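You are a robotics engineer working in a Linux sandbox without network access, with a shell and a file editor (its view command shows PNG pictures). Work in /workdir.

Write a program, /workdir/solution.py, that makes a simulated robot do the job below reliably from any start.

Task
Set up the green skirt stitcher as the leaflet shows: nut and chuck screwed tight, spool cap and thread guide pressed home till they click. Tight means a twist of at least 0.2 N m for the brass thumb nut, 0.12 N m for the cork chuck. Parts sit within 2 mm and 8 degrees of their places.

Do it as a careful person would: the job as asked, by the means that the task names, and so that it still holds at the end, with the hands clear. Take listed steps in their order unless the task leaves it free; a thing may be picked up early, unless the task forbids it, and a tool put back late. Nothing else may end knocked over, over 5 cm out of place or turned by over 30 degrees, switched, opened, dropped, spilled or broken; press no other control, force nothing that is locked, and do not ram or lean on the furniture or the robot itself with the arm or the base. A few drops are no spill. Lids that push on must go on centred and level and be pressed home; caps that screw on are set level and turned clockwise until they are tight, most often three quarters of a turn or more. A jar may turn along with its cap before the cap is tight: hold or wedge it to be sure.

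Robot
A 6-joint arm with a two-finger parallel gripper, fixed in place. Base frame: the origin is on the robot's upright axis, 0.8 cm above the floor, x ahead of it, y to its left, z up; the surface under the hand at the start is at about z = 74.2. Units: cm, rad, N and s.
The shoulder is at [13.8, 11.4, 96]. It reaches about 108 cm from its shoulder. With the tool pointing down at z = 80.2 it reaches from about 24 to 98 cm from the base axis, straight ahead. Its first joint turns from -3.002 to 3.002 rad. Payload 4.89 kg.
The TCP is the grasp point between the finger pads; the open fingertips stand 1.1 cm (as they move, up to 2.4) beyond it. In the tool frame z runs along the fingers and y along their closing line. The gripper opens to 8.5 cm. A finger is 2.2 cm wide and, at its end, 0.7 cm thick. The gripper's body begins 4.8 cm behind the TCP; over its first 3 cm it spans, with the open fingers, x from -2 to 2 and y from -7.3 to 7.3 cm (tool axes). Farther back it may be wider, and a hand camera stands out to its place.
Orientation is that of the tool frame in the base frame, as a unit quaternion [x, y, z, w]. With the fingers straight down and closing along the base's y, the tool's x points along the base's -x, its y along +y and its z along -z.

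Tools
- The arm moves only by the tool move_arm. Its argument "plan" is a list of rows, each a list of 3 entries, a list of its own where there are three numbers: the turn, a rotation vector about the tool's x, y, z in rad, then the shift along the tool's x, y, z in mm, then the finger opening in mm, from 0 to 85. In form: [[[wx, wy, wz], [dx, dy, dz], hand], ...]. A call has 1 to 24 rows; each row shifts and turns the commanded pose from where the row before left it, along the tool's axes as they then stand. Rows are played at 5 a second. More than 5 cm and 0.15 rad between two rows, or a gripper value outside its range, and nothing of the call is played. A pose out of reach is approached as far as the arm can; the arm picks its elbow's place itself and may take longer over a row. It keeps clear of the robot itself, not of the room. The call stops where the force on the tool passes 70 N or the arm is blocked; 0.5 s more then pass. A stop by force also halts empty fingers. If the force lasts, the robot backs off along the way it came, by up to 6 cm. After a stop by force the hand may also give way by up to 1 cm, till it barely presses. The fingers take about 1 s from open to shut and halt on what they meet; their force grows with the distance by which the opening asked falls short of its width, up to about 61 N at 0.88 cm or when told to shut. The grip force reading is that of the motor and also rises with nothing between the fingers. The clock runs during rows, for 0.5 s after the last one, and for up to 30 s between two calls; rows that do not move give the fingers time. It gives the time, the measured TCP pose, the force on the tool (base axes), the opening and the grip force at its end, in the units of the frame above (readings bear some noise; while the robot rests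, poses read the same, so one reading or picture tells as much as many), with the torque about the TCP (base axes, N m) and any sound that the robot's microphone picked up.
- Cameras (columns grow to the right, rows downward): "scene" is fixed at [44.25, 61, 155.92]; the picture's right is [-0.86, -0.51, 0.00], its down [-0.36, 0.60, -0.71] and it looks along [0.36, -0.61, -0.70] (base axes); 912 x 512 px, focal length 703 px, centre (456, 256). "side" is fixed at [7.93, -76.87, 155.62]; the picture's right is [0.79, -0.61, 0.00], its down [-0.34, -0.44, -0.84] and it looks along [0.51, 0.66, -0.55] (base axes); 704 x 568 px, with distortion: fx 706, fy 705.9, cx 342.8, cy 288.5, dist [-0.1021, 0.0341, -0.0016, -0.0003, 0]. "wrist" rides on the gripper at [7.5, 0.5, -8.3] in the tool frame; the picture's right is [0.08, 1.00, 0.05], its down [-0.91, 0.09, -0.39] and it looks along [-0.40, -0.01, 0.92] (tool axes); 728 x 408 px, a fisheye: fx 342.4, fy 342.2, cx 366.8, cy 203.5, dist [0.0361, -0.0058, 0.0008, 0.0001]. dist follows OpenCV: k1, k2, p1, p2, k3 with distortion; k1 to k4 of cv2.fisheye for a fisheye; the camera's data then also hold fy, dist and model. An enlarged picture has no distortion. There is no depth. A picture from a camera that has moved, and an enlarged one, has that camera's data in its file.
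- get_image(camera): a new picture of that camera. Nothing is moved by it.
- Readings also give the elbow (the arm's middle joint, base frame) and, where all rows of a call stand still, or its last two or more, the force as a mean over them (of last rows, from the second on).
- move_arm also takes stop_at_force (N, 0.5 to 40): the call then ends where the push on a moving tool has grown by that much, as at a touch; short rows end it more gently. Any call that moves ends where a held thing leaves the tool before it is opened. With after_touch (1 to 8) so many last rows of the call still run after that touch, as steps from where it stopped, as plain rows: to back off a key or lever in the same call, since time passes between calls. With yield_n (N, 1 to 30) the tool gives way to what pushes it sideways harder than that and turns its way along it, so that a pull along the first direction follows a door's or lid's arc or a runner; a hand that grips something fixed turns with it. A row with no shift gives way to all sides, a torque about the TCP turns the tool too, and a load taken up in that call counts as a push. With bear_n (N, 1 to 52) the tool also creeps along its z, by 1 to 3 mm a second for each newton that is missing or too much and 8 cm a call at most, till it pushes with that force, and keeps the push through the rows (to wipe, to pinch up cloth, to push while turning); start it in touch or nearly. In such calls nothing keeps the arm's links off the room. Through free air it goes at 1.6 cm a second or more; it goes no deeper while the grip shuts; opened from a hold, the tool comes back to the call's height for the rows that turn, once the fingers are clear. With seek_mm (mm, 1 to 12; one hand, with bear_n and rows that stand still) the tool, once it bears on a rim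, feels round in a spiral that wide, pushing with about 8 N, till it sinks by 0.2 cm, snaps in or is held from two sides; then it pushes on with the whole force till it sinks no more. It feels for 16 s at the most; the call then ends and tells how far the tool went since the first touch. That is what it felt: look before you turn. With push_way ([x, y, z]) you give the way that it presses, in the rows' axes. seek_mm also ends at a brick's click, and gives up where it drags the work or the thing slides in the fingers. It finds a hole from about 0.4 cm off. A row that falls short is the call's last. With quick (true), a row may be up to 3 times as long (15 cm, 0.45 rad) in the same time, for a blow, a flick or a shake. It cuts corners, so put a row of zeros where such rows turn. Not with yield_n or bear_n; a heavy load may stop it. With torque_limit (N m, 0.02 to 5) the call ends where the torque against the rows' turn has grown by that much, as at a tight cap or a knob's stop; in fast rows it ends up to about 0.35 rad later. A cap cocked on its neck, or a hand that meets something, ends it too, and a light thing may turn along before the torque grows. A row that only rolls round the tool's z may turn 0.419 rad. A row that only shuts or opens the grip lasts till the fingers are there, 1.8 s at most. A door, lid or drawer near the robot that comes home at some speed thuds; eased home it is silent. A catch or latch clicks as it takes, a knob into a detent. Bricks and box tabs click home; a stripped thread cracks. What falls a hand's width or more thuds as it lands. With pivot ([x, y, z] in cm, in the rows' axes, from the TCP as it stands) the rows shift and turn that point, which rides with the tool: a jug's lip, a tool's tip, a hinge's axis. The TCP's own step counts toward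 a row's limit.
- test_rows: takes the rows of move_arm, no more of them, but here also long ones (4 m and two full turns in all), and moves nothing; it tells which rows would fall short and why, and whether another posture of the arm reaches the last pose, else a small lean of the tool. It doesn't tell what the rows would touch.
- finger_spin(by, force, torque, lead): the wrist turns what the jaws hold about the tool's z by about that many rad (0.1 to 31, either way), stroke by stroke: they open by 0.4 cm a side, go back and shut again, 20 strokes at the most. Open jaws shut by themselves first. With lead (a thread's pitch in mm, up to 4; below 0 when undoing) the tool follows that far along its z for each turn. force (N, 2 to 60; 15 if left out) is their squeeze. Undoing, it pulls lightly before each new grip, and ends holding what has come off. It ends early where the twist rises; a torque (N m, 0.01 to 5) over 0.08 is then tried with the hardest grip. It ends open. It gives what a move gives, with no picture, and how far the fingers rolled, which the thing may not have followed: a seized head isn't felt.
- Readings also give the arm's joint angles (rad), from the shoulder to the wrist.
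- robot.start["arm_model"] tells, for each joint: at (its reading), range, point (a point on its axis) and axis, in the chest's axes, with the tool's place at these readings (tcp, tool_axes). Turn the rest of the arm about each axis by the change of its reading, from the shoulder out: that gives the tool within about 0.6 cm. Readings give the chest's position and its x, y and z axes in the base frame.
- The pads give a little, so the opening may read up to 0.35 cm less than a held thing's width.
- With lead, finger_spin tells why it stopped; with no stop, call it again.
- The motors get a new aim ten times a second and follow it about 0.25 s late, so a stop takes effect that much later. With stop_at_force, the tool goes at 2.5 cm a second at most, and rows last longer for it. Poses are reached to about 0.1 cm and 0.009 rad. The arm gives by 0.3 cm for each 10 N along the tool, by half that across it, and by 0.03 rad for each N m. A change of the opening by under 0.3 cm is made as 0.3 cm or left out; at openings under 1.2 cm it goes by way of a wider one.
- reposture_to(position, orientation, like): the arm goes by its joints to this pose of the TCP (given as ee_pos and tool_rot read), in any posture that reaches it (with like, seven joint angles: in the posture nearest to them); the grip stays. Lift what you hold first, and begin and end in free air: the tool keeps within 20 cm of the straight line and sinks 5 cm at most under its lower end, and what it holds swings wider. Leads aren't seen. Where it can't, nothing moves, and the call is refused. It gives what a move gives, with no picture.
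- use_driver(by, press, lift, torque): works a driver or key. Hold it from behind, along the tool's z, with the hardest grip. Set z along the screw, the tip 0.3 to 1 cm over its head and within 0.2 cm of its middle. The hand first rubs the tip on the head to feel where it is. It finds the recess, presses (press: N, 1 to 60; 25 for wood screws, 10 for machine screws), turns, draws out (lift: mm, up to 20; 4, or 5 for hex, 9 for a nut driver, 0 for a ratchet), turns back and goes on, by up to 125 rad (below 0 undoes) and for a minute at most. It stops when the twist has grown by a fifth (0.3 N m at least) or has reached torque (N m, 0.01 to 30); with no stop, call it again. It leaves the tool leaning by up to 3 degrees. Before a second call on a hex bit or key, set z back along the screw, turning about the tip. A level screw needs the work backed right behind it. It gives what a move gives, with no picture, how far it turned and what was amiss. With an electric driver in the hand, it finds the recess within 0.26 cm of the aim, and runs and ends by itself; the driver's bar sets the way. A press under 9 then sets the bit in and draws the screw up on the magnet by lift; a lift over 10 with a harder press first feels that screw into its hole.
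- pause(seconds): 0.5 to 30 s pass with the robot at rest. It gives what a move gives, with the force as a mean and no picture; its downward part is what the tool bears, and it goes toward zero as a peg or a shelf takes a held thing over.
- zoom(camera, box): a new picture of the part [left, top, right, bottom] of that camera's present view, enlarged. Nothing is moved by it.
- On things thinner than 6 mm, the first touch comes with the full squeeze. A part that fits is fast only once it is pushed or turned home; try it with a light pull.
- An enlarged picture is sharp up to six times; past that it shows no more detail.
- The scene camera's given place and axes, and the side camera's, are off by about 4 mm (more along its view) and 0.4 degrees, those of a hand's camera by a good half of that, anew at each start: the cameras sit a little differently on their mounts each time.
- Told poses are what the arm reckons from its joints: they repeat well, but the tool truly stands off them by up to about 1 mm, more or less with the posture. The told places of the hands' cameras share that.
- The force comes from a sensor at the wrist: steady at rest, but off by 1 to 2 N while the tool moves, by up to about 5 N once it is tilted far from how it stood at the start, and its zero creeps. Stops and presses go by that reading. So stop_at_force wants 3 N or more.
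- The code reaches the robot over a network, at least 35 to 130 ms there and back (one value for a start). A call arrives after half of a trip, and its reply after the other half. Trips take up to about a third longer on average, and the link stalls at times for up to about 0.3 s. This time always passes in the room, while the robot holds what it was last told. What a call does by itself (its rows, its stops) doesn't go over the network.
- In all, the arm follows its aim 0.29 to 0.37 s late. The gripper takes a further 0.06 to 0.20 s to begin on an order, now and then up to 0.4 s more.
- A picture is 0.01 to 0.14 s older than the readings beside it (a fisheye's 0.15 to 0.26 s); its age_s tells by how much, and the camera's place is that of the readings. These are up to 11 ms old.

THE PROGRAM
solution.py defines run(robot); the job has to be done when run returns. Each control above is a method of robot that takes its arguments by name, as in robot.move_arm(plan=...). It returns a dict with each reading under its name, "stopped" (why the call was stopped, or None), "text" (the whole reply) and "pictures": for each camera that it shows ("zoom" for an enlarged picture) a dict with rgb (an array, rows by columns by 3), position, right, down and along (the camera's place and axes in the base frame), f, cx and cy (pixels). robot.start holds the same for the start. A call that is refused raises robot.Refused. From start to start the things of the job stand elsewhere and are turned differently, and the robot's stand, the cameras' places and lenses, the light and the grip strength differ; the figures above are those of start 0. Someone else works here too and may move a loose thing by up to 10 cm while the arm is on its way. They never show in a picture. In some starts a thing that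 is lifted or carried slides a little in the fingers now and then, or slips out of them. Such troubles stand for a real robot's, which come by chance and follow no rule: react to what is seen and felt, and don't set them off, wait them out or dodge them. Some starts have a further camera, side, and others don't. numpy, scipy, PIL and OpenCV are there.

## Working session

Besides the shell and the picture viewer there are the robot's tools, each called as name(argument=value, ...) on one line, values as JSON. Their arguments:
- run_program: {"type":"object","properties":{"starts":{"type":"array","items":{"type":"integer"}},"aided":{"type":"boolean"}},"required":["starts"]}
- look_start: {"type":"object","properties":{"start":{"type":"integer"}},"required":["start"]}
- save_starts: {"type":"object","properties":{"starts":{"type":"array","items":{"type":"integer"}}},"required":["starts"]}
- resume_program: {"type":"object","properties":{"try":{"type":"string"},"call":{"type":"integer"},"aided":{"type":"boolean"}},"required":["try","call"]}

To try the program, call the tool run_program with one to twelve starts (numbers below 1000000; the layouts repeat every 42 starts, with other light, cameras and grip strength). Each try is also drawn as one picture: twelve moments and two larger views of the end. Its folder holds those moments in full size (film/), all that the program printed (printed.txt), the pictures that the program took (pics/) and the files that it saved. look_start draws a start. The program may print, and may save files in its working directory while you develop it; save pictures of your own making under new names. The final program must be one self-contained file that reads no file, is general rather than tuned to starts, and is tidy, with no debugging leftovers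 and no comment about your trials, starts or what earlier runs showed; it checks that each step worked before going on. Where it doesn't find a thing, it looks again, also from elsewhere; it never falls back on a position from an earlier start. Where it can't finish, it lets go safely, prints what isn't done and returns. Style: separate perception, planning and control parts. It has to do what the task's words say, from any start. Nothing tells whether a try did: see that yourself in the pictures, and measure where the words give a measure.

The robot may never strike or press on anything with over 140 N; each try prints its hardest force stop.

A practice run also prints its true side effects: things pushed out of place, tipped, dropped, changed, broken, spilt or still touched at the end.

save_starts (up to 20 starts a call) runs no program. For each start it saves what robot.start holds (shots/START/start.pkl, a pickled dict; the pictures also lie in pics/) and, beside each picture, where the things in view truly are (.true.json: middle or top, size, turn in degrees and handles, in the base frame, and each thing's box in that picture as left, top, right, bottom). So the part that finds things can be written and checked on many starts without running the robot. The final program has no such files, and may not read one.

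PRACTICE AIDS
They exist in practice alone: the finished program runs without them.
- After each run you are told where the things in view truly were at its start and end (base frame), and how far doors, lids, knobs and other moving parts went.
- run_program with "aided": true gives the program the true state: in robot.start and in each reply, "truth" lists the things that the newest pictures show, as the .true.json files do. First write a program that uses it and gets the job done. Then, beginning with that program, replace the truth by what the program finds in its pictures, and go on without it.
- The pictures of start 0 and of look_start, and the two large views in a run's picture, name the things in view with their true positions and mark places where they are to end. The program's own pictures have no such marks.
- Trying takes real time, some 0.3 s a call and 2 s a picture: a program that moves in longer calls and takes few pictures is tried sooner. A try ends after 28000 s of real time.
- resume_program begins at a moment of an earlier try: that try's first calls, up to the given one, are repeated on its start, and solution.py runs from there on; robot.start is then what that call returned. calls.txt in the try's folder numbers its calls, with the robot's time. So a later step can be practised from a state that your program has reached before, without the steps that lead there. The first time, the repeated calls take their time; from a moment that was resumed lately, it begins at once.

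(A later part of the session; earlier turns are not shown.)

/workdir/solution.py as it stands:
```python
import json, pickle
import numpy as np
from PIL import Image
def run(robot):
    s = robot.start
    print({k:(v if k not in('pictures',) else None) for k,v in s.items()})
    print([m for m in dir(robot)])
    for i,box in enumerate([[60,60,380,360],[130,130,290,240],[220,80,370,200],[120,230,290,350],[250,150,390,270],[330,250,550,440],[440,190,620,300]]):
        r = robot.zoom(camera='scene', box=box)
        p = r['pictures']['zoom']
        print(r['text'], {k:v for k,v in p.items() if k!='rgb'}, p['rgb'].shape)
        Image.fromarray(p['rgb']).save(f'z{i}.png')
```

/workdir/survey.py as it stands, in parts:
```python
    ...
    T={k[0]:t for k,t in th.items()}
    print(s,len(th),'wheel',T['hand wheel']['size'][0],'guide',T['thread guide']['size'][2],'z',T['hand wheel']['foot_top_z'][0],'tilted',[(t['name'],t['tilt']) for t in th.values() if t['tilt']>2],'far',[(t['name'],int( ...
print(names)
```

View /workdir/v/m.png

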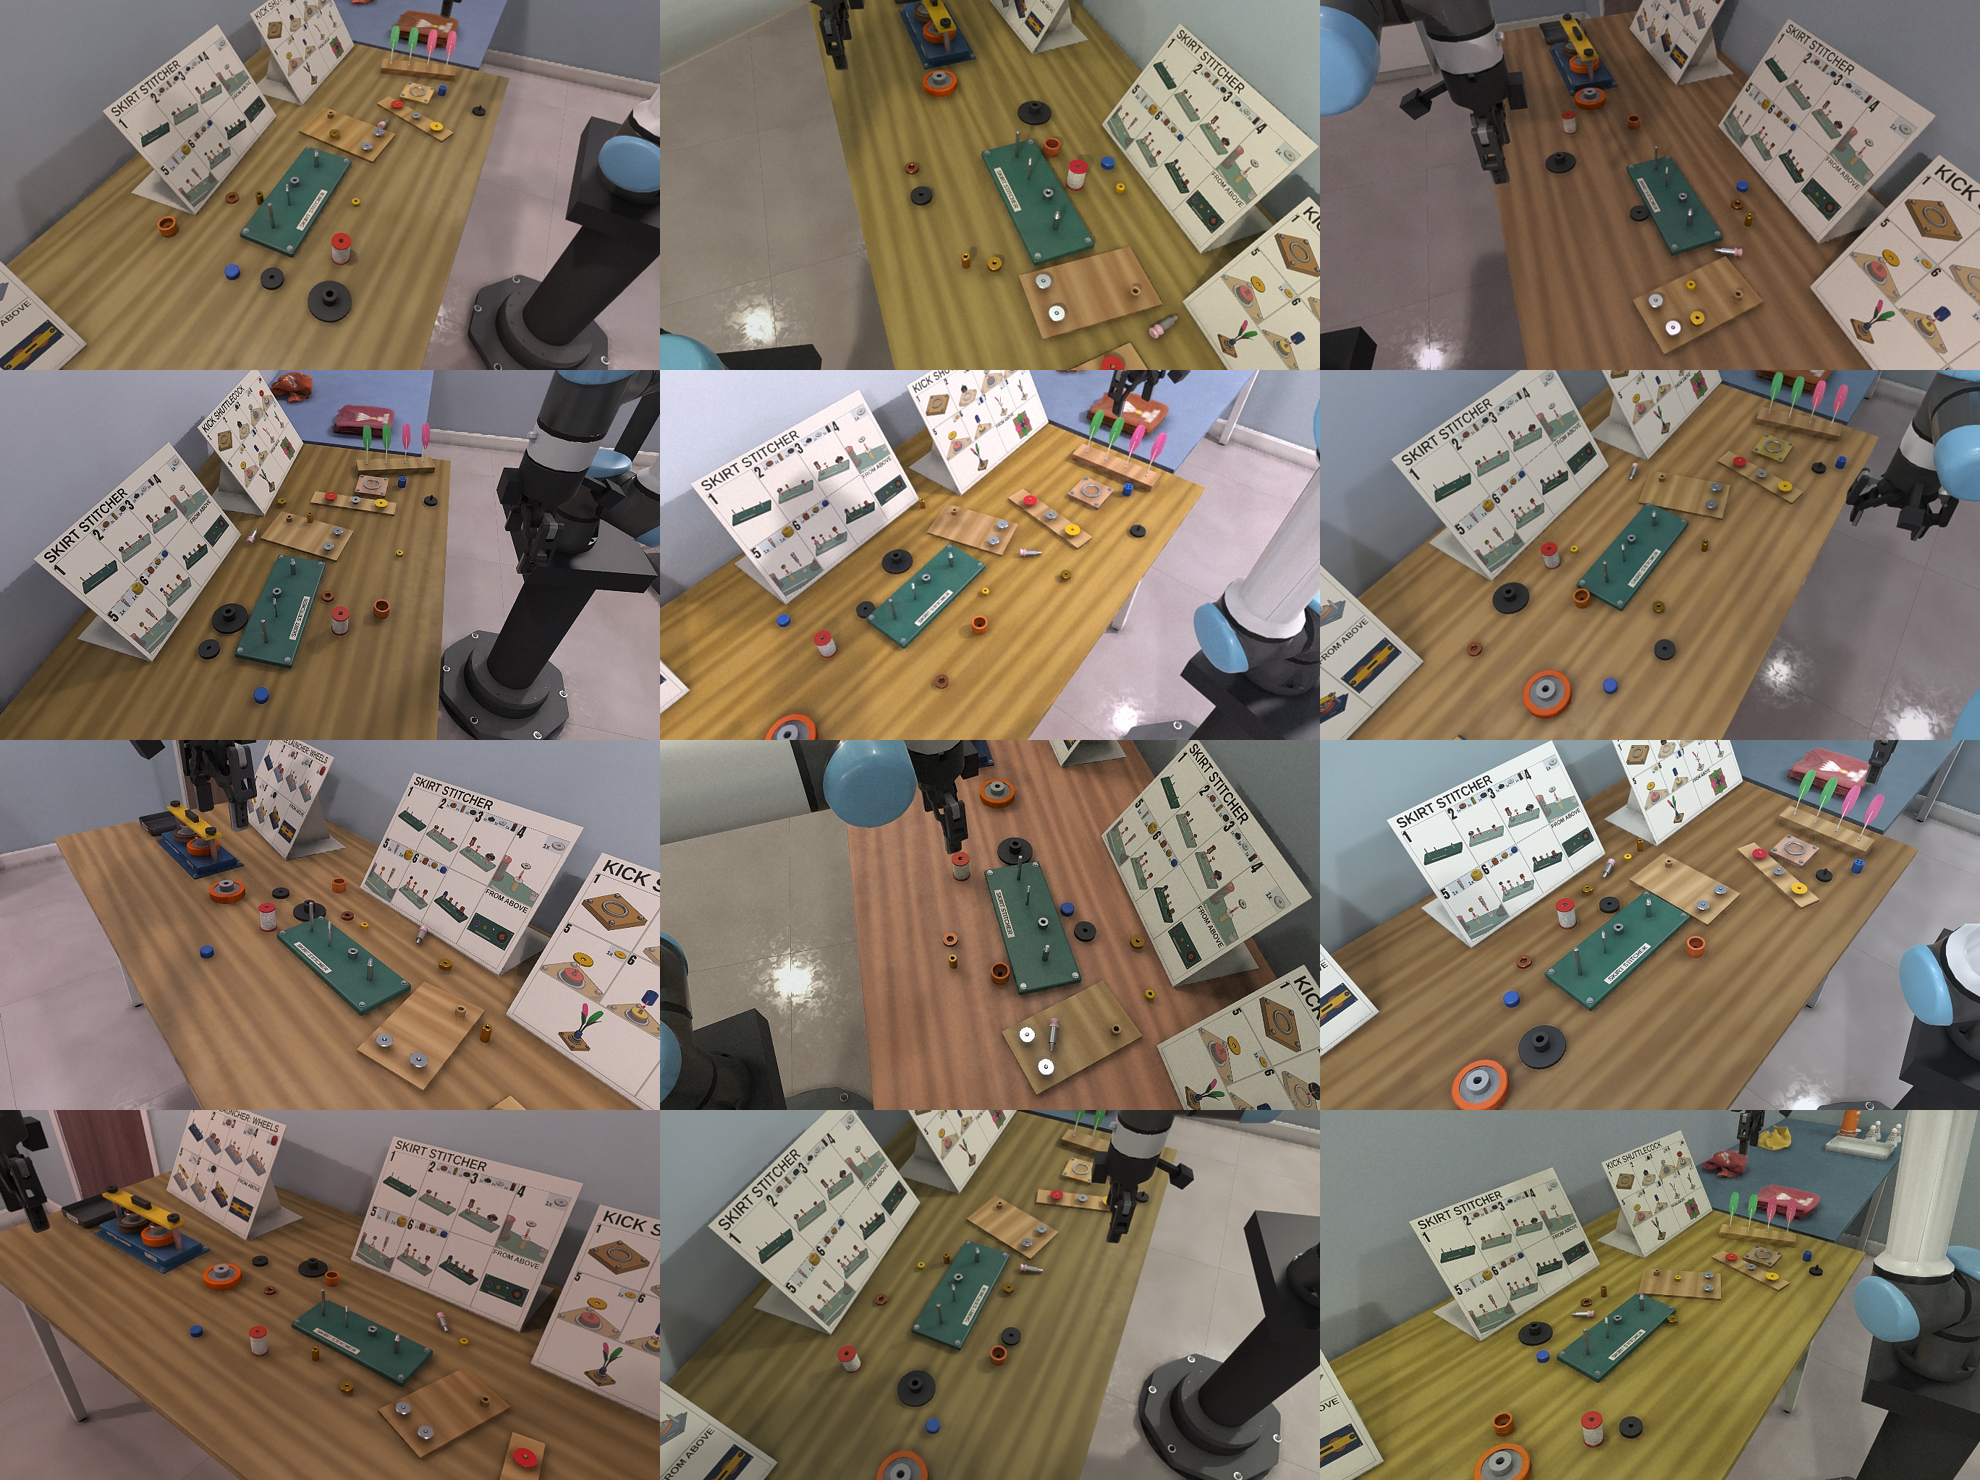

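```bash
cd /workdir; mkdir -p dev; cat > dev/lib0.py <<'EOF'
import numpy as np, cv2, pickle, json, glob
from scipy.spatial.transform import Rotation as Rot
class Cam:
    def __init__(s,p):
        s.rgb=p['rgb']; s.pos=np.array(p['position'],float)
        R=np.array([p['right'],p['down'],p['along']],float).T
        u,_,vt=np.linalg.svd(R); s.R=u@vt
        s.fx=p['f']; s.fy=p.get('fy',p['f']); s.cx=p['cx']; s.cy=p['cy']
        s.model=p.get('model'); s.dist=np.array(p.get('dist',[0]*5),float)
    def project(s,P):
        Q=(np.asarray(P,float)-s.pos)@s.R
        z=np.maximum(Q[...,2],1e-3); x=Q[...,0]/z; y=Q[...,1]/z
        if s.model=='fisheye':
            r=np.maximum(np.hypot(x,y),1e-9); t=np.arctan(r); k=s.dist; t2=t*t
            g=t*(1+t2*(k[0]+t2*(k[1]+t2*(k[2]+t2*k[3]))))/r; x=x*g;y=y*g
        elif s.model=='radial':
            k1,k2,p1,p2,k3=s.dist; r2=x*x+y*y; g=1+r2*(k1+r2*(k2+r2*k3))
            x,y=x*g+2*p1*x*y+p2*(r2+2*x*x), y*g+p1*(r2+2*y*y)+2*p2*x*y
        return np.stack([s.fx*x+s.cx,s.fy*y+s.cy],-1)
def topview(c,x0,x1,y0,y1,z,res):
    X,Y=np.meshgrid(np.arange(x1,x0,-res),np.arange(y1,y0,-res),indexing='ij')
    uv=c.project(np.stack([X,Y,np.full_like(X,z)],-1)).astype(np.float32)
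    return cv2.remap(c.rgb,uv[...,0],uv[...,1],cv2.INTER_LINEAR),X,Y
def find_base(c,z=76.4):
    im,X,Y=topview(c,-20,130,-90,130,z,0.25)
    f=cv2.GaussianBlur(im,(0,0),1).astype(float)+1
    m=((f[...,1]>1.25*f[...,0])&(f[...,1]>0.93*f[...,2])&(f[...,2]>f[...,0])).astype(np.uint8)
    m=cv2.morphologyEx(m,cv2.MORPH_OPEN,np.ones((3,3)))
    n,l,st,_=cv2.connectedComponentsWithStats(m)
    out=[]
    for i in range(1,n):
        if st[i,4]/16<100: continue
        P=np.stack([X[l==i],Y[l==i]],-1).astype(np.float32)
        (cx,cy),(w,h),a=cv2.minAreaRect(P); a=np.radians(a)
        if w<h: w,h,a=h,w,a+np.pi/2
        u=np.array([np.cos(a),np.sin(a)])
        if cx*u[1]-cy*u[0]>0: u=-u
        out.append((abs(w-31)+abs(h-14),np.array([cx,cy]),u,w,h))
    return sorted(out,key=lambda o:o[0])
def truth(s):
    th={}
    for f in glob.glob(f'/workdir/shots/{s}/pics/*.true.json'):
        for t in json.load(open(f))['things']: th[(t['name'],tuple(t['centre']))]=t
    return list(th.values())
def toolR(yaw,lean=0):
    return Rot.from_euler('z',yaw).as_matrix()@Rot.from_euler('y',-lean).as_matrix()@np.diag([-1.,1,-1])
class Arm:
    def __init__(s,robot): s.robot=robot; s.r=robot.start; s.hand=85
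    @property
    def p(s): return np.array(s.r['ee_pos'])
    @property
    def R(s): return Rot.from_quat(s.r['tool_rot']).as_matrix()
    def go(s,p,R=None,hand=None,step=4.,**kw):
        if hand is not None: s.hand=hand
        R0=s.R;p0=s.p; R=R0 if R is None else R
        w=Rot.from_matrix(R0.T@R).as_rotvec(); d=np.array(p)-p0
        n=int(max(1,np.ceil(np.linalg.norm(d)/step),np.ceil(np.linalg.norm(w)/0.14)))
        rows=[]
        for i in range(n):
            Ri=R0@Rot.from_rotvec(w*i/n).as_matrix()
            rows.append([(w/n).tolist(),(Ri.T@d/n*10).tolist(),s.hand])
        for i in range(0,n,24): s.r=s.robot.move_arm(plan=rows[i:i+24],**kw)
        return s.r
EOF
cat > dev/t1.py <<'EOF'
from lib0 import *
im=np.full((700,1200,3),255,np.uint8)
for s in range(20):
    d=pickle.load(open(f'../shots/{s}/start.pkl','rb')); T=truth(s)
    w=[t for t in T if t['name']=='hand wheel'][0]
    o=find_base(Cam(d['pictures']['scene']),w['foot_top_z'][0]+1.5)
    _,c,u,L,W=o[0]; v=np.array([-u[1],u[0]])
    print(s,len(o),c.round(1),round(np.degrees(np.arctan2(u[1],u[0]))),round(L,1),round(W,1),w['size'][0],'r',[round(np.hypot(*(c+k*u-[6,0])),1) for k in(-10,-4,10)])
    for t in T:
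        q=np.array(t['centre'][:2])-c
        px=(int(600+q@u*8),int(350-q@v*8))
        cv2.putText(im,''.join(x[:2] for x in t['name'].split()[-2:]),px,0,0.35,(0,0,200) if t['name'] in('yellow disc','red disc','steel washer','peg board','rubber foot','feather holder','orange wheel') else (0,0,0))
cv2.rectangle(im,(600-120,350-50),(720,400),(0,150,0))
cv2.imwrite('../v/a.png',im)
EOF
cd dev; python3 t1.py
```

```text
0 1 [79.6  6.6] -100 29.9 12.3 8.1 r [np.float64(77.2), np.float64(75.1), np.float64(71.9)]
1 1 [81.2 22.9] -96 29.5 12.4 7.7 r [np.float64(83.1), np.float64(80.3), np.float64(75.3)]
2 1 [73.8 32.9] -90 31.2 13.0 8.6 r [np.float64(80.2), np.float64(77.1), np.float64(71.5)]
3 1 [43. 56.] -6 30.4 12.7 8.2 r [np.float64(63.1), np.float64(65.3), np.float64(72.3)]
4 1 [83.1 22.7] -95 27.7 11.4 7.4 r [np.float64(84.5), np.float64(81.9), np.float64(77.4)]
5 2 [75.5 33.2] -83 28.5 11.6 7.6 r [np.float64(80.8), np.float64(78.4), np.float64(74.4)]
6 1 [61.  38.3] -80 27.8 12.0 7.4 r [np.float64(71.7), np.float64(68.7), np.float64(63.5)]
7 1 [75.4 38.1] -78 29.0 12.0 7.8 r [np.float64(82.6), np.float64(80.4), np.float64(76.8)]
8 1 [72.9 37.1] -86 31.7 12.8 8.3 r [np.float64(81.2), np.float64(78.3), np.float64(72.8)]
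9 1 [58.  42.7] -76 31.7 12.9 8.5 r [np.float64(72.1), np.float64(69.1), np.float64(63.6)]
10 1 [74.  33.5] -82 28.3 11.4 7.5 r [np.float64(79.4), np.float64(77.1), np.float64(73.3)]
11 1 [74.6 28.7] -96 30.4 12.4 8.2 r [np.float64(79.6), np.float64(76.3), np.float64(70.2)]
12 1 [65.  41.7] -76 28.0 11.8 7.5 r [np.float64(76.5), np.float64(73.8), np.float64(69.2)]
13 1 [57.  62.4] -12 29.8 12.0 7.9 r [np.float64(76.5), np.float64(78.8), np.float64(85.6)]
14 1 [68.7 27.3] -96 31.4 12.7 8.1 r [np.float64(73.8), np.float64(70.4), np.float64(64.1)]
15 1 [72.  11.5] -102 31.4 12.2 8.4 r [np.float64(71.3), np.float64(68.5), np.float64(64.0)]
16 1 [72.9 12.7] -100 31.5 13.2 8.4 r [np.float64(72.2), np.float64(69.6), np.float64(65.3)]
17 1 [72.7 23.5] -87 27.4 11.5 7.4 r [np.float64(74.2), np.float64(72.0), np.float64(68.6)]
18 1 [84.7  9.7] -104 28.6 11.5 7.6 r [np.float64(83.4), np.float64(80.8), np.float64(76.2)]
19 1 [67.8 18.5] -98 29.5 12.1 7.8 r [np.float64(69.3), np.float64(66.3), np.float64(61.0)]
```

View /workdir/v/a.png

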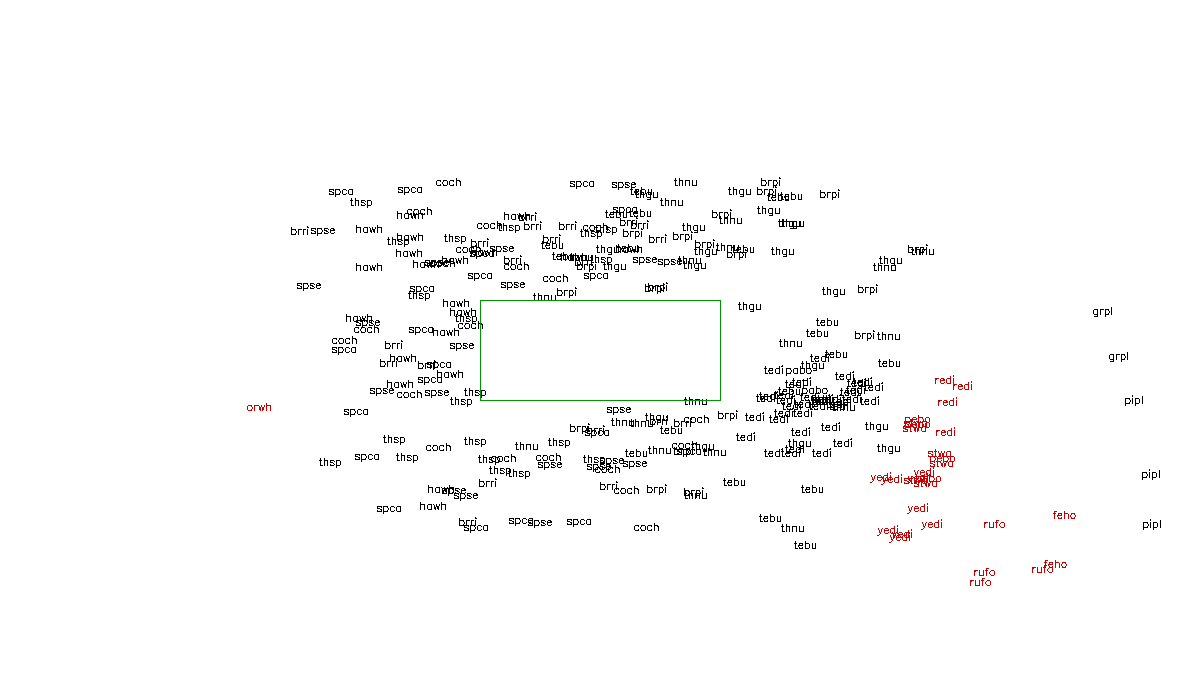

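```bash
cd /workdir; cat > dev/c1.py <<'EOF'
import time
def zoom_at(robot,arm,P,rad,tag,log):
    w=Cam(robot.start['pictures']['wrist']); R0=Rot.from_quat(robot.start['tool_rot']).as_matrix()
    w.pos=arm.p+arm.R@R0.T@(w.pos-np.array(robot.start['ee_pos'])); w.R=arm.R@R0.T@w.R
    u,v=w.project(P); h=max(34,rad/np.linalg.norm(P-w.pos)*w.fx)
    t=time.time()
    r=robot.zoom(camera='wrist',box=[int(max(0,u-h)),int(max(0,v-h)),int(min(728,u+h)),int(min(408,v+h))])
    p=r['pictures']['zoom']
    print(tag,round(time.time()-t,1),[k for k in r if k not in('pictures',)],r['text'],{k:v for k,v in p.items() if k!='rgb'})
    log.append(dict(tag=tag,pic=p,r={k:v for k,v in arm.r.items() if k!='pictures'}))
def run(robot):
    arm=Arm(robot); log=[]
    _,c,u,L,W=find_base(Cam(robot.start['pictures']['scene']))[0]
    yaw0=np.arctan2(u[1],u[0])+np.pi/2
    B=np.r_[c,76]
    def view(P,yaw,h,lean=0,ahead=0):
        R=toolR(yaw,lean); p=P-R[:,2]*h+R[:,0]*ahead
        t=time.time(); r=arm.go(p,R)
        print('err',(arm.p-p).round(3),Rot.from_matrix(R.T@arm.R).as_rotvec().round(4),r['stopped'],list(r['pictures']),round(time.time()-t,1),r['time'])
    for k,y in enumerate([0,-1.2,1.2,0]):
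        view(B,yaw0+y,20,0,4); zoom_at(robot,arm,B,12 if y==0 else 16,f'base{k}',log)
    print(arm.r['text'])
    for i,k in enumerate([-10.5,-3.5,1.5,10]):
        P=B+np.r_[u*k,3]
        view(P,yaw0,9,0.7,0); zoom_at(robot,arm,P,5,f'post{i}a',log)
        view(P,yaw0,9,0,0); zoom_at(robot,arm,P,4,f'post{i}b',log)
        view(P,yaw0+1.2,9,0.3,0); zoom_at(robot,arm,P,4,f'post{i}c',log)
    for t in sorted(robot.start['truth'][:12],key=lambda t:t['centre'][1]):
        P=np.array(t['centre']); y=np.arctan2(P[1],P[0]-6)-0.15
        far=np.hypot(P[0]-6,P[1])>88
        rad=max(t['size'])*0.7
        view(P,y,14,0.5,3); zoom_at(robot,arm,P,rad,t['name']+'_a',log)
        if not far:
            view(P,y+0.8,13,0,0); zoom_at(robot,arm,P,rad,t['name']+'_b',log)
    pickle.dump(log,open('log.pkl','wb'))
EOF
cat dev/lib0.py dev/c1.py > solution.py
```

```text
(no output)
```

run_program(starts=[0], aided=true)

```text
start 0: the program ran to its end; ended at 91 s after 76 calls; force stops 0; side effects: none; picture: runs/003_start0/film.png
truly, at the start (base frame, cm): spool seat middle [99.3, 1.6, 74.7], turned -141.0 degrees; thread spool middle [103.0, 34.1, 76.9], turned -14.0 degrees; brass pillar middle [90.0, 7.7, 75.7], turned 135.0 degrees; tension disc middle [70.8, -15.2, 76.2], turned 77.0 degrees; tension disc middle [70.7, -21.6, 76.2], turned -101.0 degrees; tension buffer middle [57.6, -14.8, 74.8], turned 166.0 degrees; bronze ring middle [69.6, 10.2, 74.6], turned 180.0 degrees; hand wheel middle [88.5, 25.0, 75.7], turned 179.0 degrees; spool cap middle [65.0, -0.4, 74.9], turned 60.0 degrees; brass thumb nut middle [74.6, -27.6, 74.9], turned -14.0 degrees; thread guide middle [81.4, -21.8, 75.8], turned 123.0 degrees; cork chuck middle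 [67.5, 17.1, 75.5], turned -127.0 degrees; yellow disc middle [57.5, -23.7, 76.1], turned 46.0 degrees; steel washer middle [62.7, -28.7, 76.1], turned 46.0 degrees; peg board middle [63.2, -29.1, 75.4], turned -134.0 degrees; red disc middle [67.9, -33.7, 76.1], turned 46.0 degrees
truly, at the end (base frame, cm): spool seat middle [99.3, 1.6, 74.7], turned -141.0 degrees; thread spool middle [103.0, 34.1, 76.9], turned -14.0 degrees; brass pillar middle [90.0, 7.7, 75.7], turned 135.0 degrees; tension disc middle [70.8, -15.2, 76.2], turned 77.0 degrees; tension disc middle [70.7, -21.6, 76.2], turned -101.0 degrees; tension buffer middle [57.6, -14.8, 74.8], turned 166.0 degrees; bronze ring middle [69.6, 10.2, 74.6], turned 180.0 degrees; hand wheel middle [88.5, 25.0, 75.7], turned 179.0 degrees; spool cap middle [65.0, -0.4, 74.9], turned 60.0 degrees; brass thumb nut middle [74.6, -27.6, 74.9], turned -14.0 degrees; thread guide middle [81.4, -21.8, 75.8], turned 123.0 degrees; cork chuck middle [67.5, 17.1, 75.5], turned -127.0 degrees; orange wheel middle [79.6, 45.8, 76.0], turned -137.0 degrees; leaflet middle [114.9, 6.9, 86.5], turned -101.0 degrees; wheel flange middle [87.9, 67.8, 81.4], turned -100.0 degrees; orange wheel middle [87.9, 67.8, 79.2], turned -100.0 degrees
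 f, cx and cy of its own', 'truth'] 7.93 times; it has an f, cx and cy of its own {'position': array([64.27,  5.2 , 95.97]), 'right': array([-0.7798,  0.6246, -0.0415]), 'down': array([0.562 , 0.7278, 0.393 ]), 'along': array([ 0.2757,  0.2832, -0.9186]), 'f': 2715.7, 'cx': 386.9, 'cy': 585.3, 'age_s': 0.173}
err [ 0.086  0.01  -0.108] [ 0.0005 -0.0041  0.0012] None [] 0.8 82.2
cork chuck_a 0.7 ['stopped', 'text', '7.93 times; it has an f, cx and cy of its own', 'truth'] 7.93 times; it has an f, cx and cy of its own {'position': array([47.8 , 15.1 , 89.97]), 'right': array([-0.1719,  0.9819, -0.0801]), 'down': array([0.5925, 0.1681, 0.7878]), 'along': array([ 0.7869,  0.0879, -0.6108]), 'f': 2715.7, 'cx': 394.8, 'cy': 299.6, 'age_s': 0.161}
err [-0.07  0.    0.07] [-0.0018  0.0036 -0.0007] None [] 0.8 84.4
cork chuck_b 0.9 ['stopped', 'text', '7.93 times; it has an f, cx and cy of its own', 'truth'] 7.93 times; it has an f, cx and cy of its own {'position': array([62.62, 11.46, 96.93]), 'right': array([-0.843 ,  0.5358, -0.0465]), 'down': array([0.4775, 0.7854, 0.3939]), 'along': array([ 0.2476,  0.3098, -0.918 ]), 'f': 2715.7, 'cx': 386.9, 'cy': 569.5, 'age_s': 0.152}
err [0.108 0.073 0.022] [-0.0051 -0.0028 -0.0032] None [] 0.9 86.8
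hand wheel_a 0.7 ['stopped', 'text', '4.44 times; it has an f, cx and cy of its own', 'truth'] 4.44 times; it has an f, cx and cy of its own {'position': array([68.86, 22.57, 90.3 ]), 'right': array([-0.1977,  0.9772, -0.0778]), 'down': array([0.5885, 0.1818, 0.7879]), 'along': array([ 0.784 ,  0.1099, -0.6109]), 'f': 1521.4, 'cx': 391.8, 'cy': 332.9, 'age_s': 0.162}
err [-0.05 -0.14 -0.06] [0.0027 0.0036 0.0035] None [] 0.8 89.0
hand wheel_b 0.8 ['stopped', 'text', '4.05 times; it has an f, cx and cy of its own', 'truth'] 4.05 times; it has an f, cx and cy of its own {'position': array([83.68, 19.08, 97.02]), 'right': array([-0.8534,  0.5189, -0.0508]), 'down': array([0.4603, 0.7955, 0.394 ]), 'along': array([ 0.2448,  0.3128, -0.9178]), 'f': 1385.6, 'cx': 365.1, 'cy': 466.9, 'age_s': 0.183}
err [ 0.02  -0.053  0.032] [-0.0035  0.0005  0.0009] None [] 0.8 91.2
thread spool_a 0.8 ['stopped', 'text', '6.68 times; it has an f, cx and cy of its own', 'truth'] 6.68 times; it has an f, cx and cy of its own {'position': array([83.42, 30.75, 91.52]), 'right': array([-0.2376,  0.9683, -0.0767]), 'down': array([0.5835, 0.2054, 0.7857]), 'along': array([ 0.7766,  0.142 , -0.6138]), 'f': 2288.6, 'cx': 390.0, 'cy': 308.7, 'age_s': 0.18}
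```

```bash
cd /workdir; grep -v "^[a-z0-9 _]* [0-9.]* \['st" runs/003_start0/printed.txt | head -40; cat >> dev/lib0.py <<'EOF'
def montage(ims,path,cols=3,scale=1.0):
    h=max(i.shape[0] for i in ims); w=max(i.shape[1] for i in ims); n=(len(ims)+cols-1)//cols
    o=np.zeros((n*h,cols*w,3),np.uint8)
    for j,i in enumerate(ims): o[(j//cols)*h:(j//cols)*h+i.shape[0],(j%cols)*w:(j%cols)*w+i.shape[1]]=i
    if scale!=1: o=cv2.resize(o,None,fx=scale,fy=scale,interpolation=cv2.INTER_AREA)
    cv2.imwrite(path,o[...,::-1])
EOF
cd dev; python3 -c "
from lib0 import *
L=pickle.load(open('../runs/003_start0/log.pkl','rb'))
montage([l['pic']['rgb'] for l in L[:3]+L[4:16]],'../v/a.png',3,0.85)
montage([l['pic']['rgb'][:,160:568] for l in L[16:]],'../v/b.png',6,0.8)
print([l['tag'] for l in L])
"
```

```text
err [ 0.059 -0.091  0.07 ] [0.0042 0.0016 0.0014] None [] 1.2 3.5
err [-0.03  0.02 -0.02] [-0.0031  0.0025  0.0002] None [] 0.9 6.1
err [-0.01   0.065 -0.08 ] [ 0.0027 -0.0008  0.0015] None [] 1.9 11.4
err [-0.041 -0.021 -0.03 ] [-0.002   0.0002 -0.0046] None [] 0.9 14.1
time: 14.1
ee_pos: [75.3, 7.81, 95.97]
tool_rot: [0.088, 0.996, 0.001, 0.0]
wrist_force: [-0.1, -0.3, 0.1]
wrist_torque: [0.08, -0.05, -0.02]
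gripper_width: 8.53
gripper_force: 0.0
joint angles: [-0.082, 0.525, 0.0, 1.374, 1.899, 1.569, 0.096]
elbow: [27.3, -1.02, 132.8]
joints allow a turn about the tool's z of: [2.967, -3.142]
chest position: [0.0, 0.01, 96.0]
chest axes: [[1.0, 0.0, 0.0], [0.0, 1.0, 0.0], [0.0, 0.0, 1.0]]
err [ 0.059 -0.014  0.056] [ 0.0025  0.0048 -0.0006] None [] 0.8 16.1
err [-0.084 -0.061  0.01 ] [-0.0018  0.0022  0.0014] None [] 0.7 17.9
err [ 0.01   0.014 -0.018] [ 0.0064 -0.0045 -0.0032] None [] 0.9 20.4
err [0.018 0.072 0.056] [0.0012 0.001  0.0086] None [] 1.0 23.1
err [ 0.005  0.025 -0.12 ] [ 0.0063  0.0034 -0.0065] None [] 0.7 24.9
err [-0.051 -0.01   0.092] [-0.     -0.0055 -0.004 ] None [] 1.0 27.5
err [ 0.007 -0.029 -0.044] [0.0029 0.0005 0.0016] None [] 0.9 30.1
err [0.074 0.053 0.05 ] [0.0024 0.0038 0.0014] None [] 0.7 32.3
err [-0.042 -0.001 -0.048] [ 0.0002 -0.0057 -0.0023] None [] 1.0 34.9
err [-0.004  0.032  0.096] [ 0.0059  0.0007 -0.0018] None [] 1.1 37.5
err [-0.008 -0.045  0.   ] [-0.0018  0.0022  0.0014] None [] 0.7 39.4
err [ 0.036 -0.02  -0.038] [ 0.0015 -0.0001 -0.0043] None [] 0.9 42.0
err [-0.069  0.016 -0.048] [-0.0011 -0.0001  0.0048] None [] 1.1 45.2
err [0.01 0.15 0.02] [-0.0008  0.0059 -0.0013] None [] 0.8 47.4
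err [ 0.028 -0.078  0.022] [ 0.0004 -0.007  -0.0007] None [] 0.8 49.6
err [ 0.02 -0.06 -0.08] [-0.0011  0.0059  0.0024] None [] 0.7 51.8
err [-0.028  0.039 -0.008] [-0.0085 -0.007   0.0054] None [] 0.7 54.0
err [ 0.    0.04 -0.14] [-0.0036  0.0095 -0.0038] None [] 0.7 56.2
err [0.047 0.    0.032] [ 0.0036 -0.0068  0.0009] None [] 0.7 58.4
err [-0.01  0.04 -0.12] [ 0.      0.     -0.0034] None [] 0.8 60.6
err [-0.043  0.05   0.052] [-0.0004  0.0038  0.0012] None [] 0.9 63.1
err [0.01 0.   0.02] [-0.0023  0.0016  0.0006] None [] 0.8 65.3
err [0.01  0.001 0.002] [ 0.0035 -0.0028  0.0014] None [] 0.9 67.4
err [-0.02 -0.02 -0.02] [ 0.0038  0.0013 -0.006 ] None [] 0.8 69.6
['base0', 'base1', 'base2', 'base3', 'post0a', 'post0b', 'post0c', 'post1a', 'post1b', 'post1c', 'post2a', 'post2b', 'post2c', 'post3a', 'post3b', 'post3c', 'brass thumb nut_a', 'brass thumb nut_b', 'thread guide_a', 'thread guide_b', 'tension disc_a', 'tension disc_b', 'tension disc_a', 'tension disc_b', 'tension buffer_a', 'tension buffer_b', 'spool cap_a', 'spool cap_b', 'spool seat_a', 'brass pillar_a', 'brass pillar_b', 'bronze ring_a', 'bronze ring_b', 'cork chuck_a', 'cork chuck_b', 'hand wheel_a', 'hand wheel_b', 'thread spool_a']
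```

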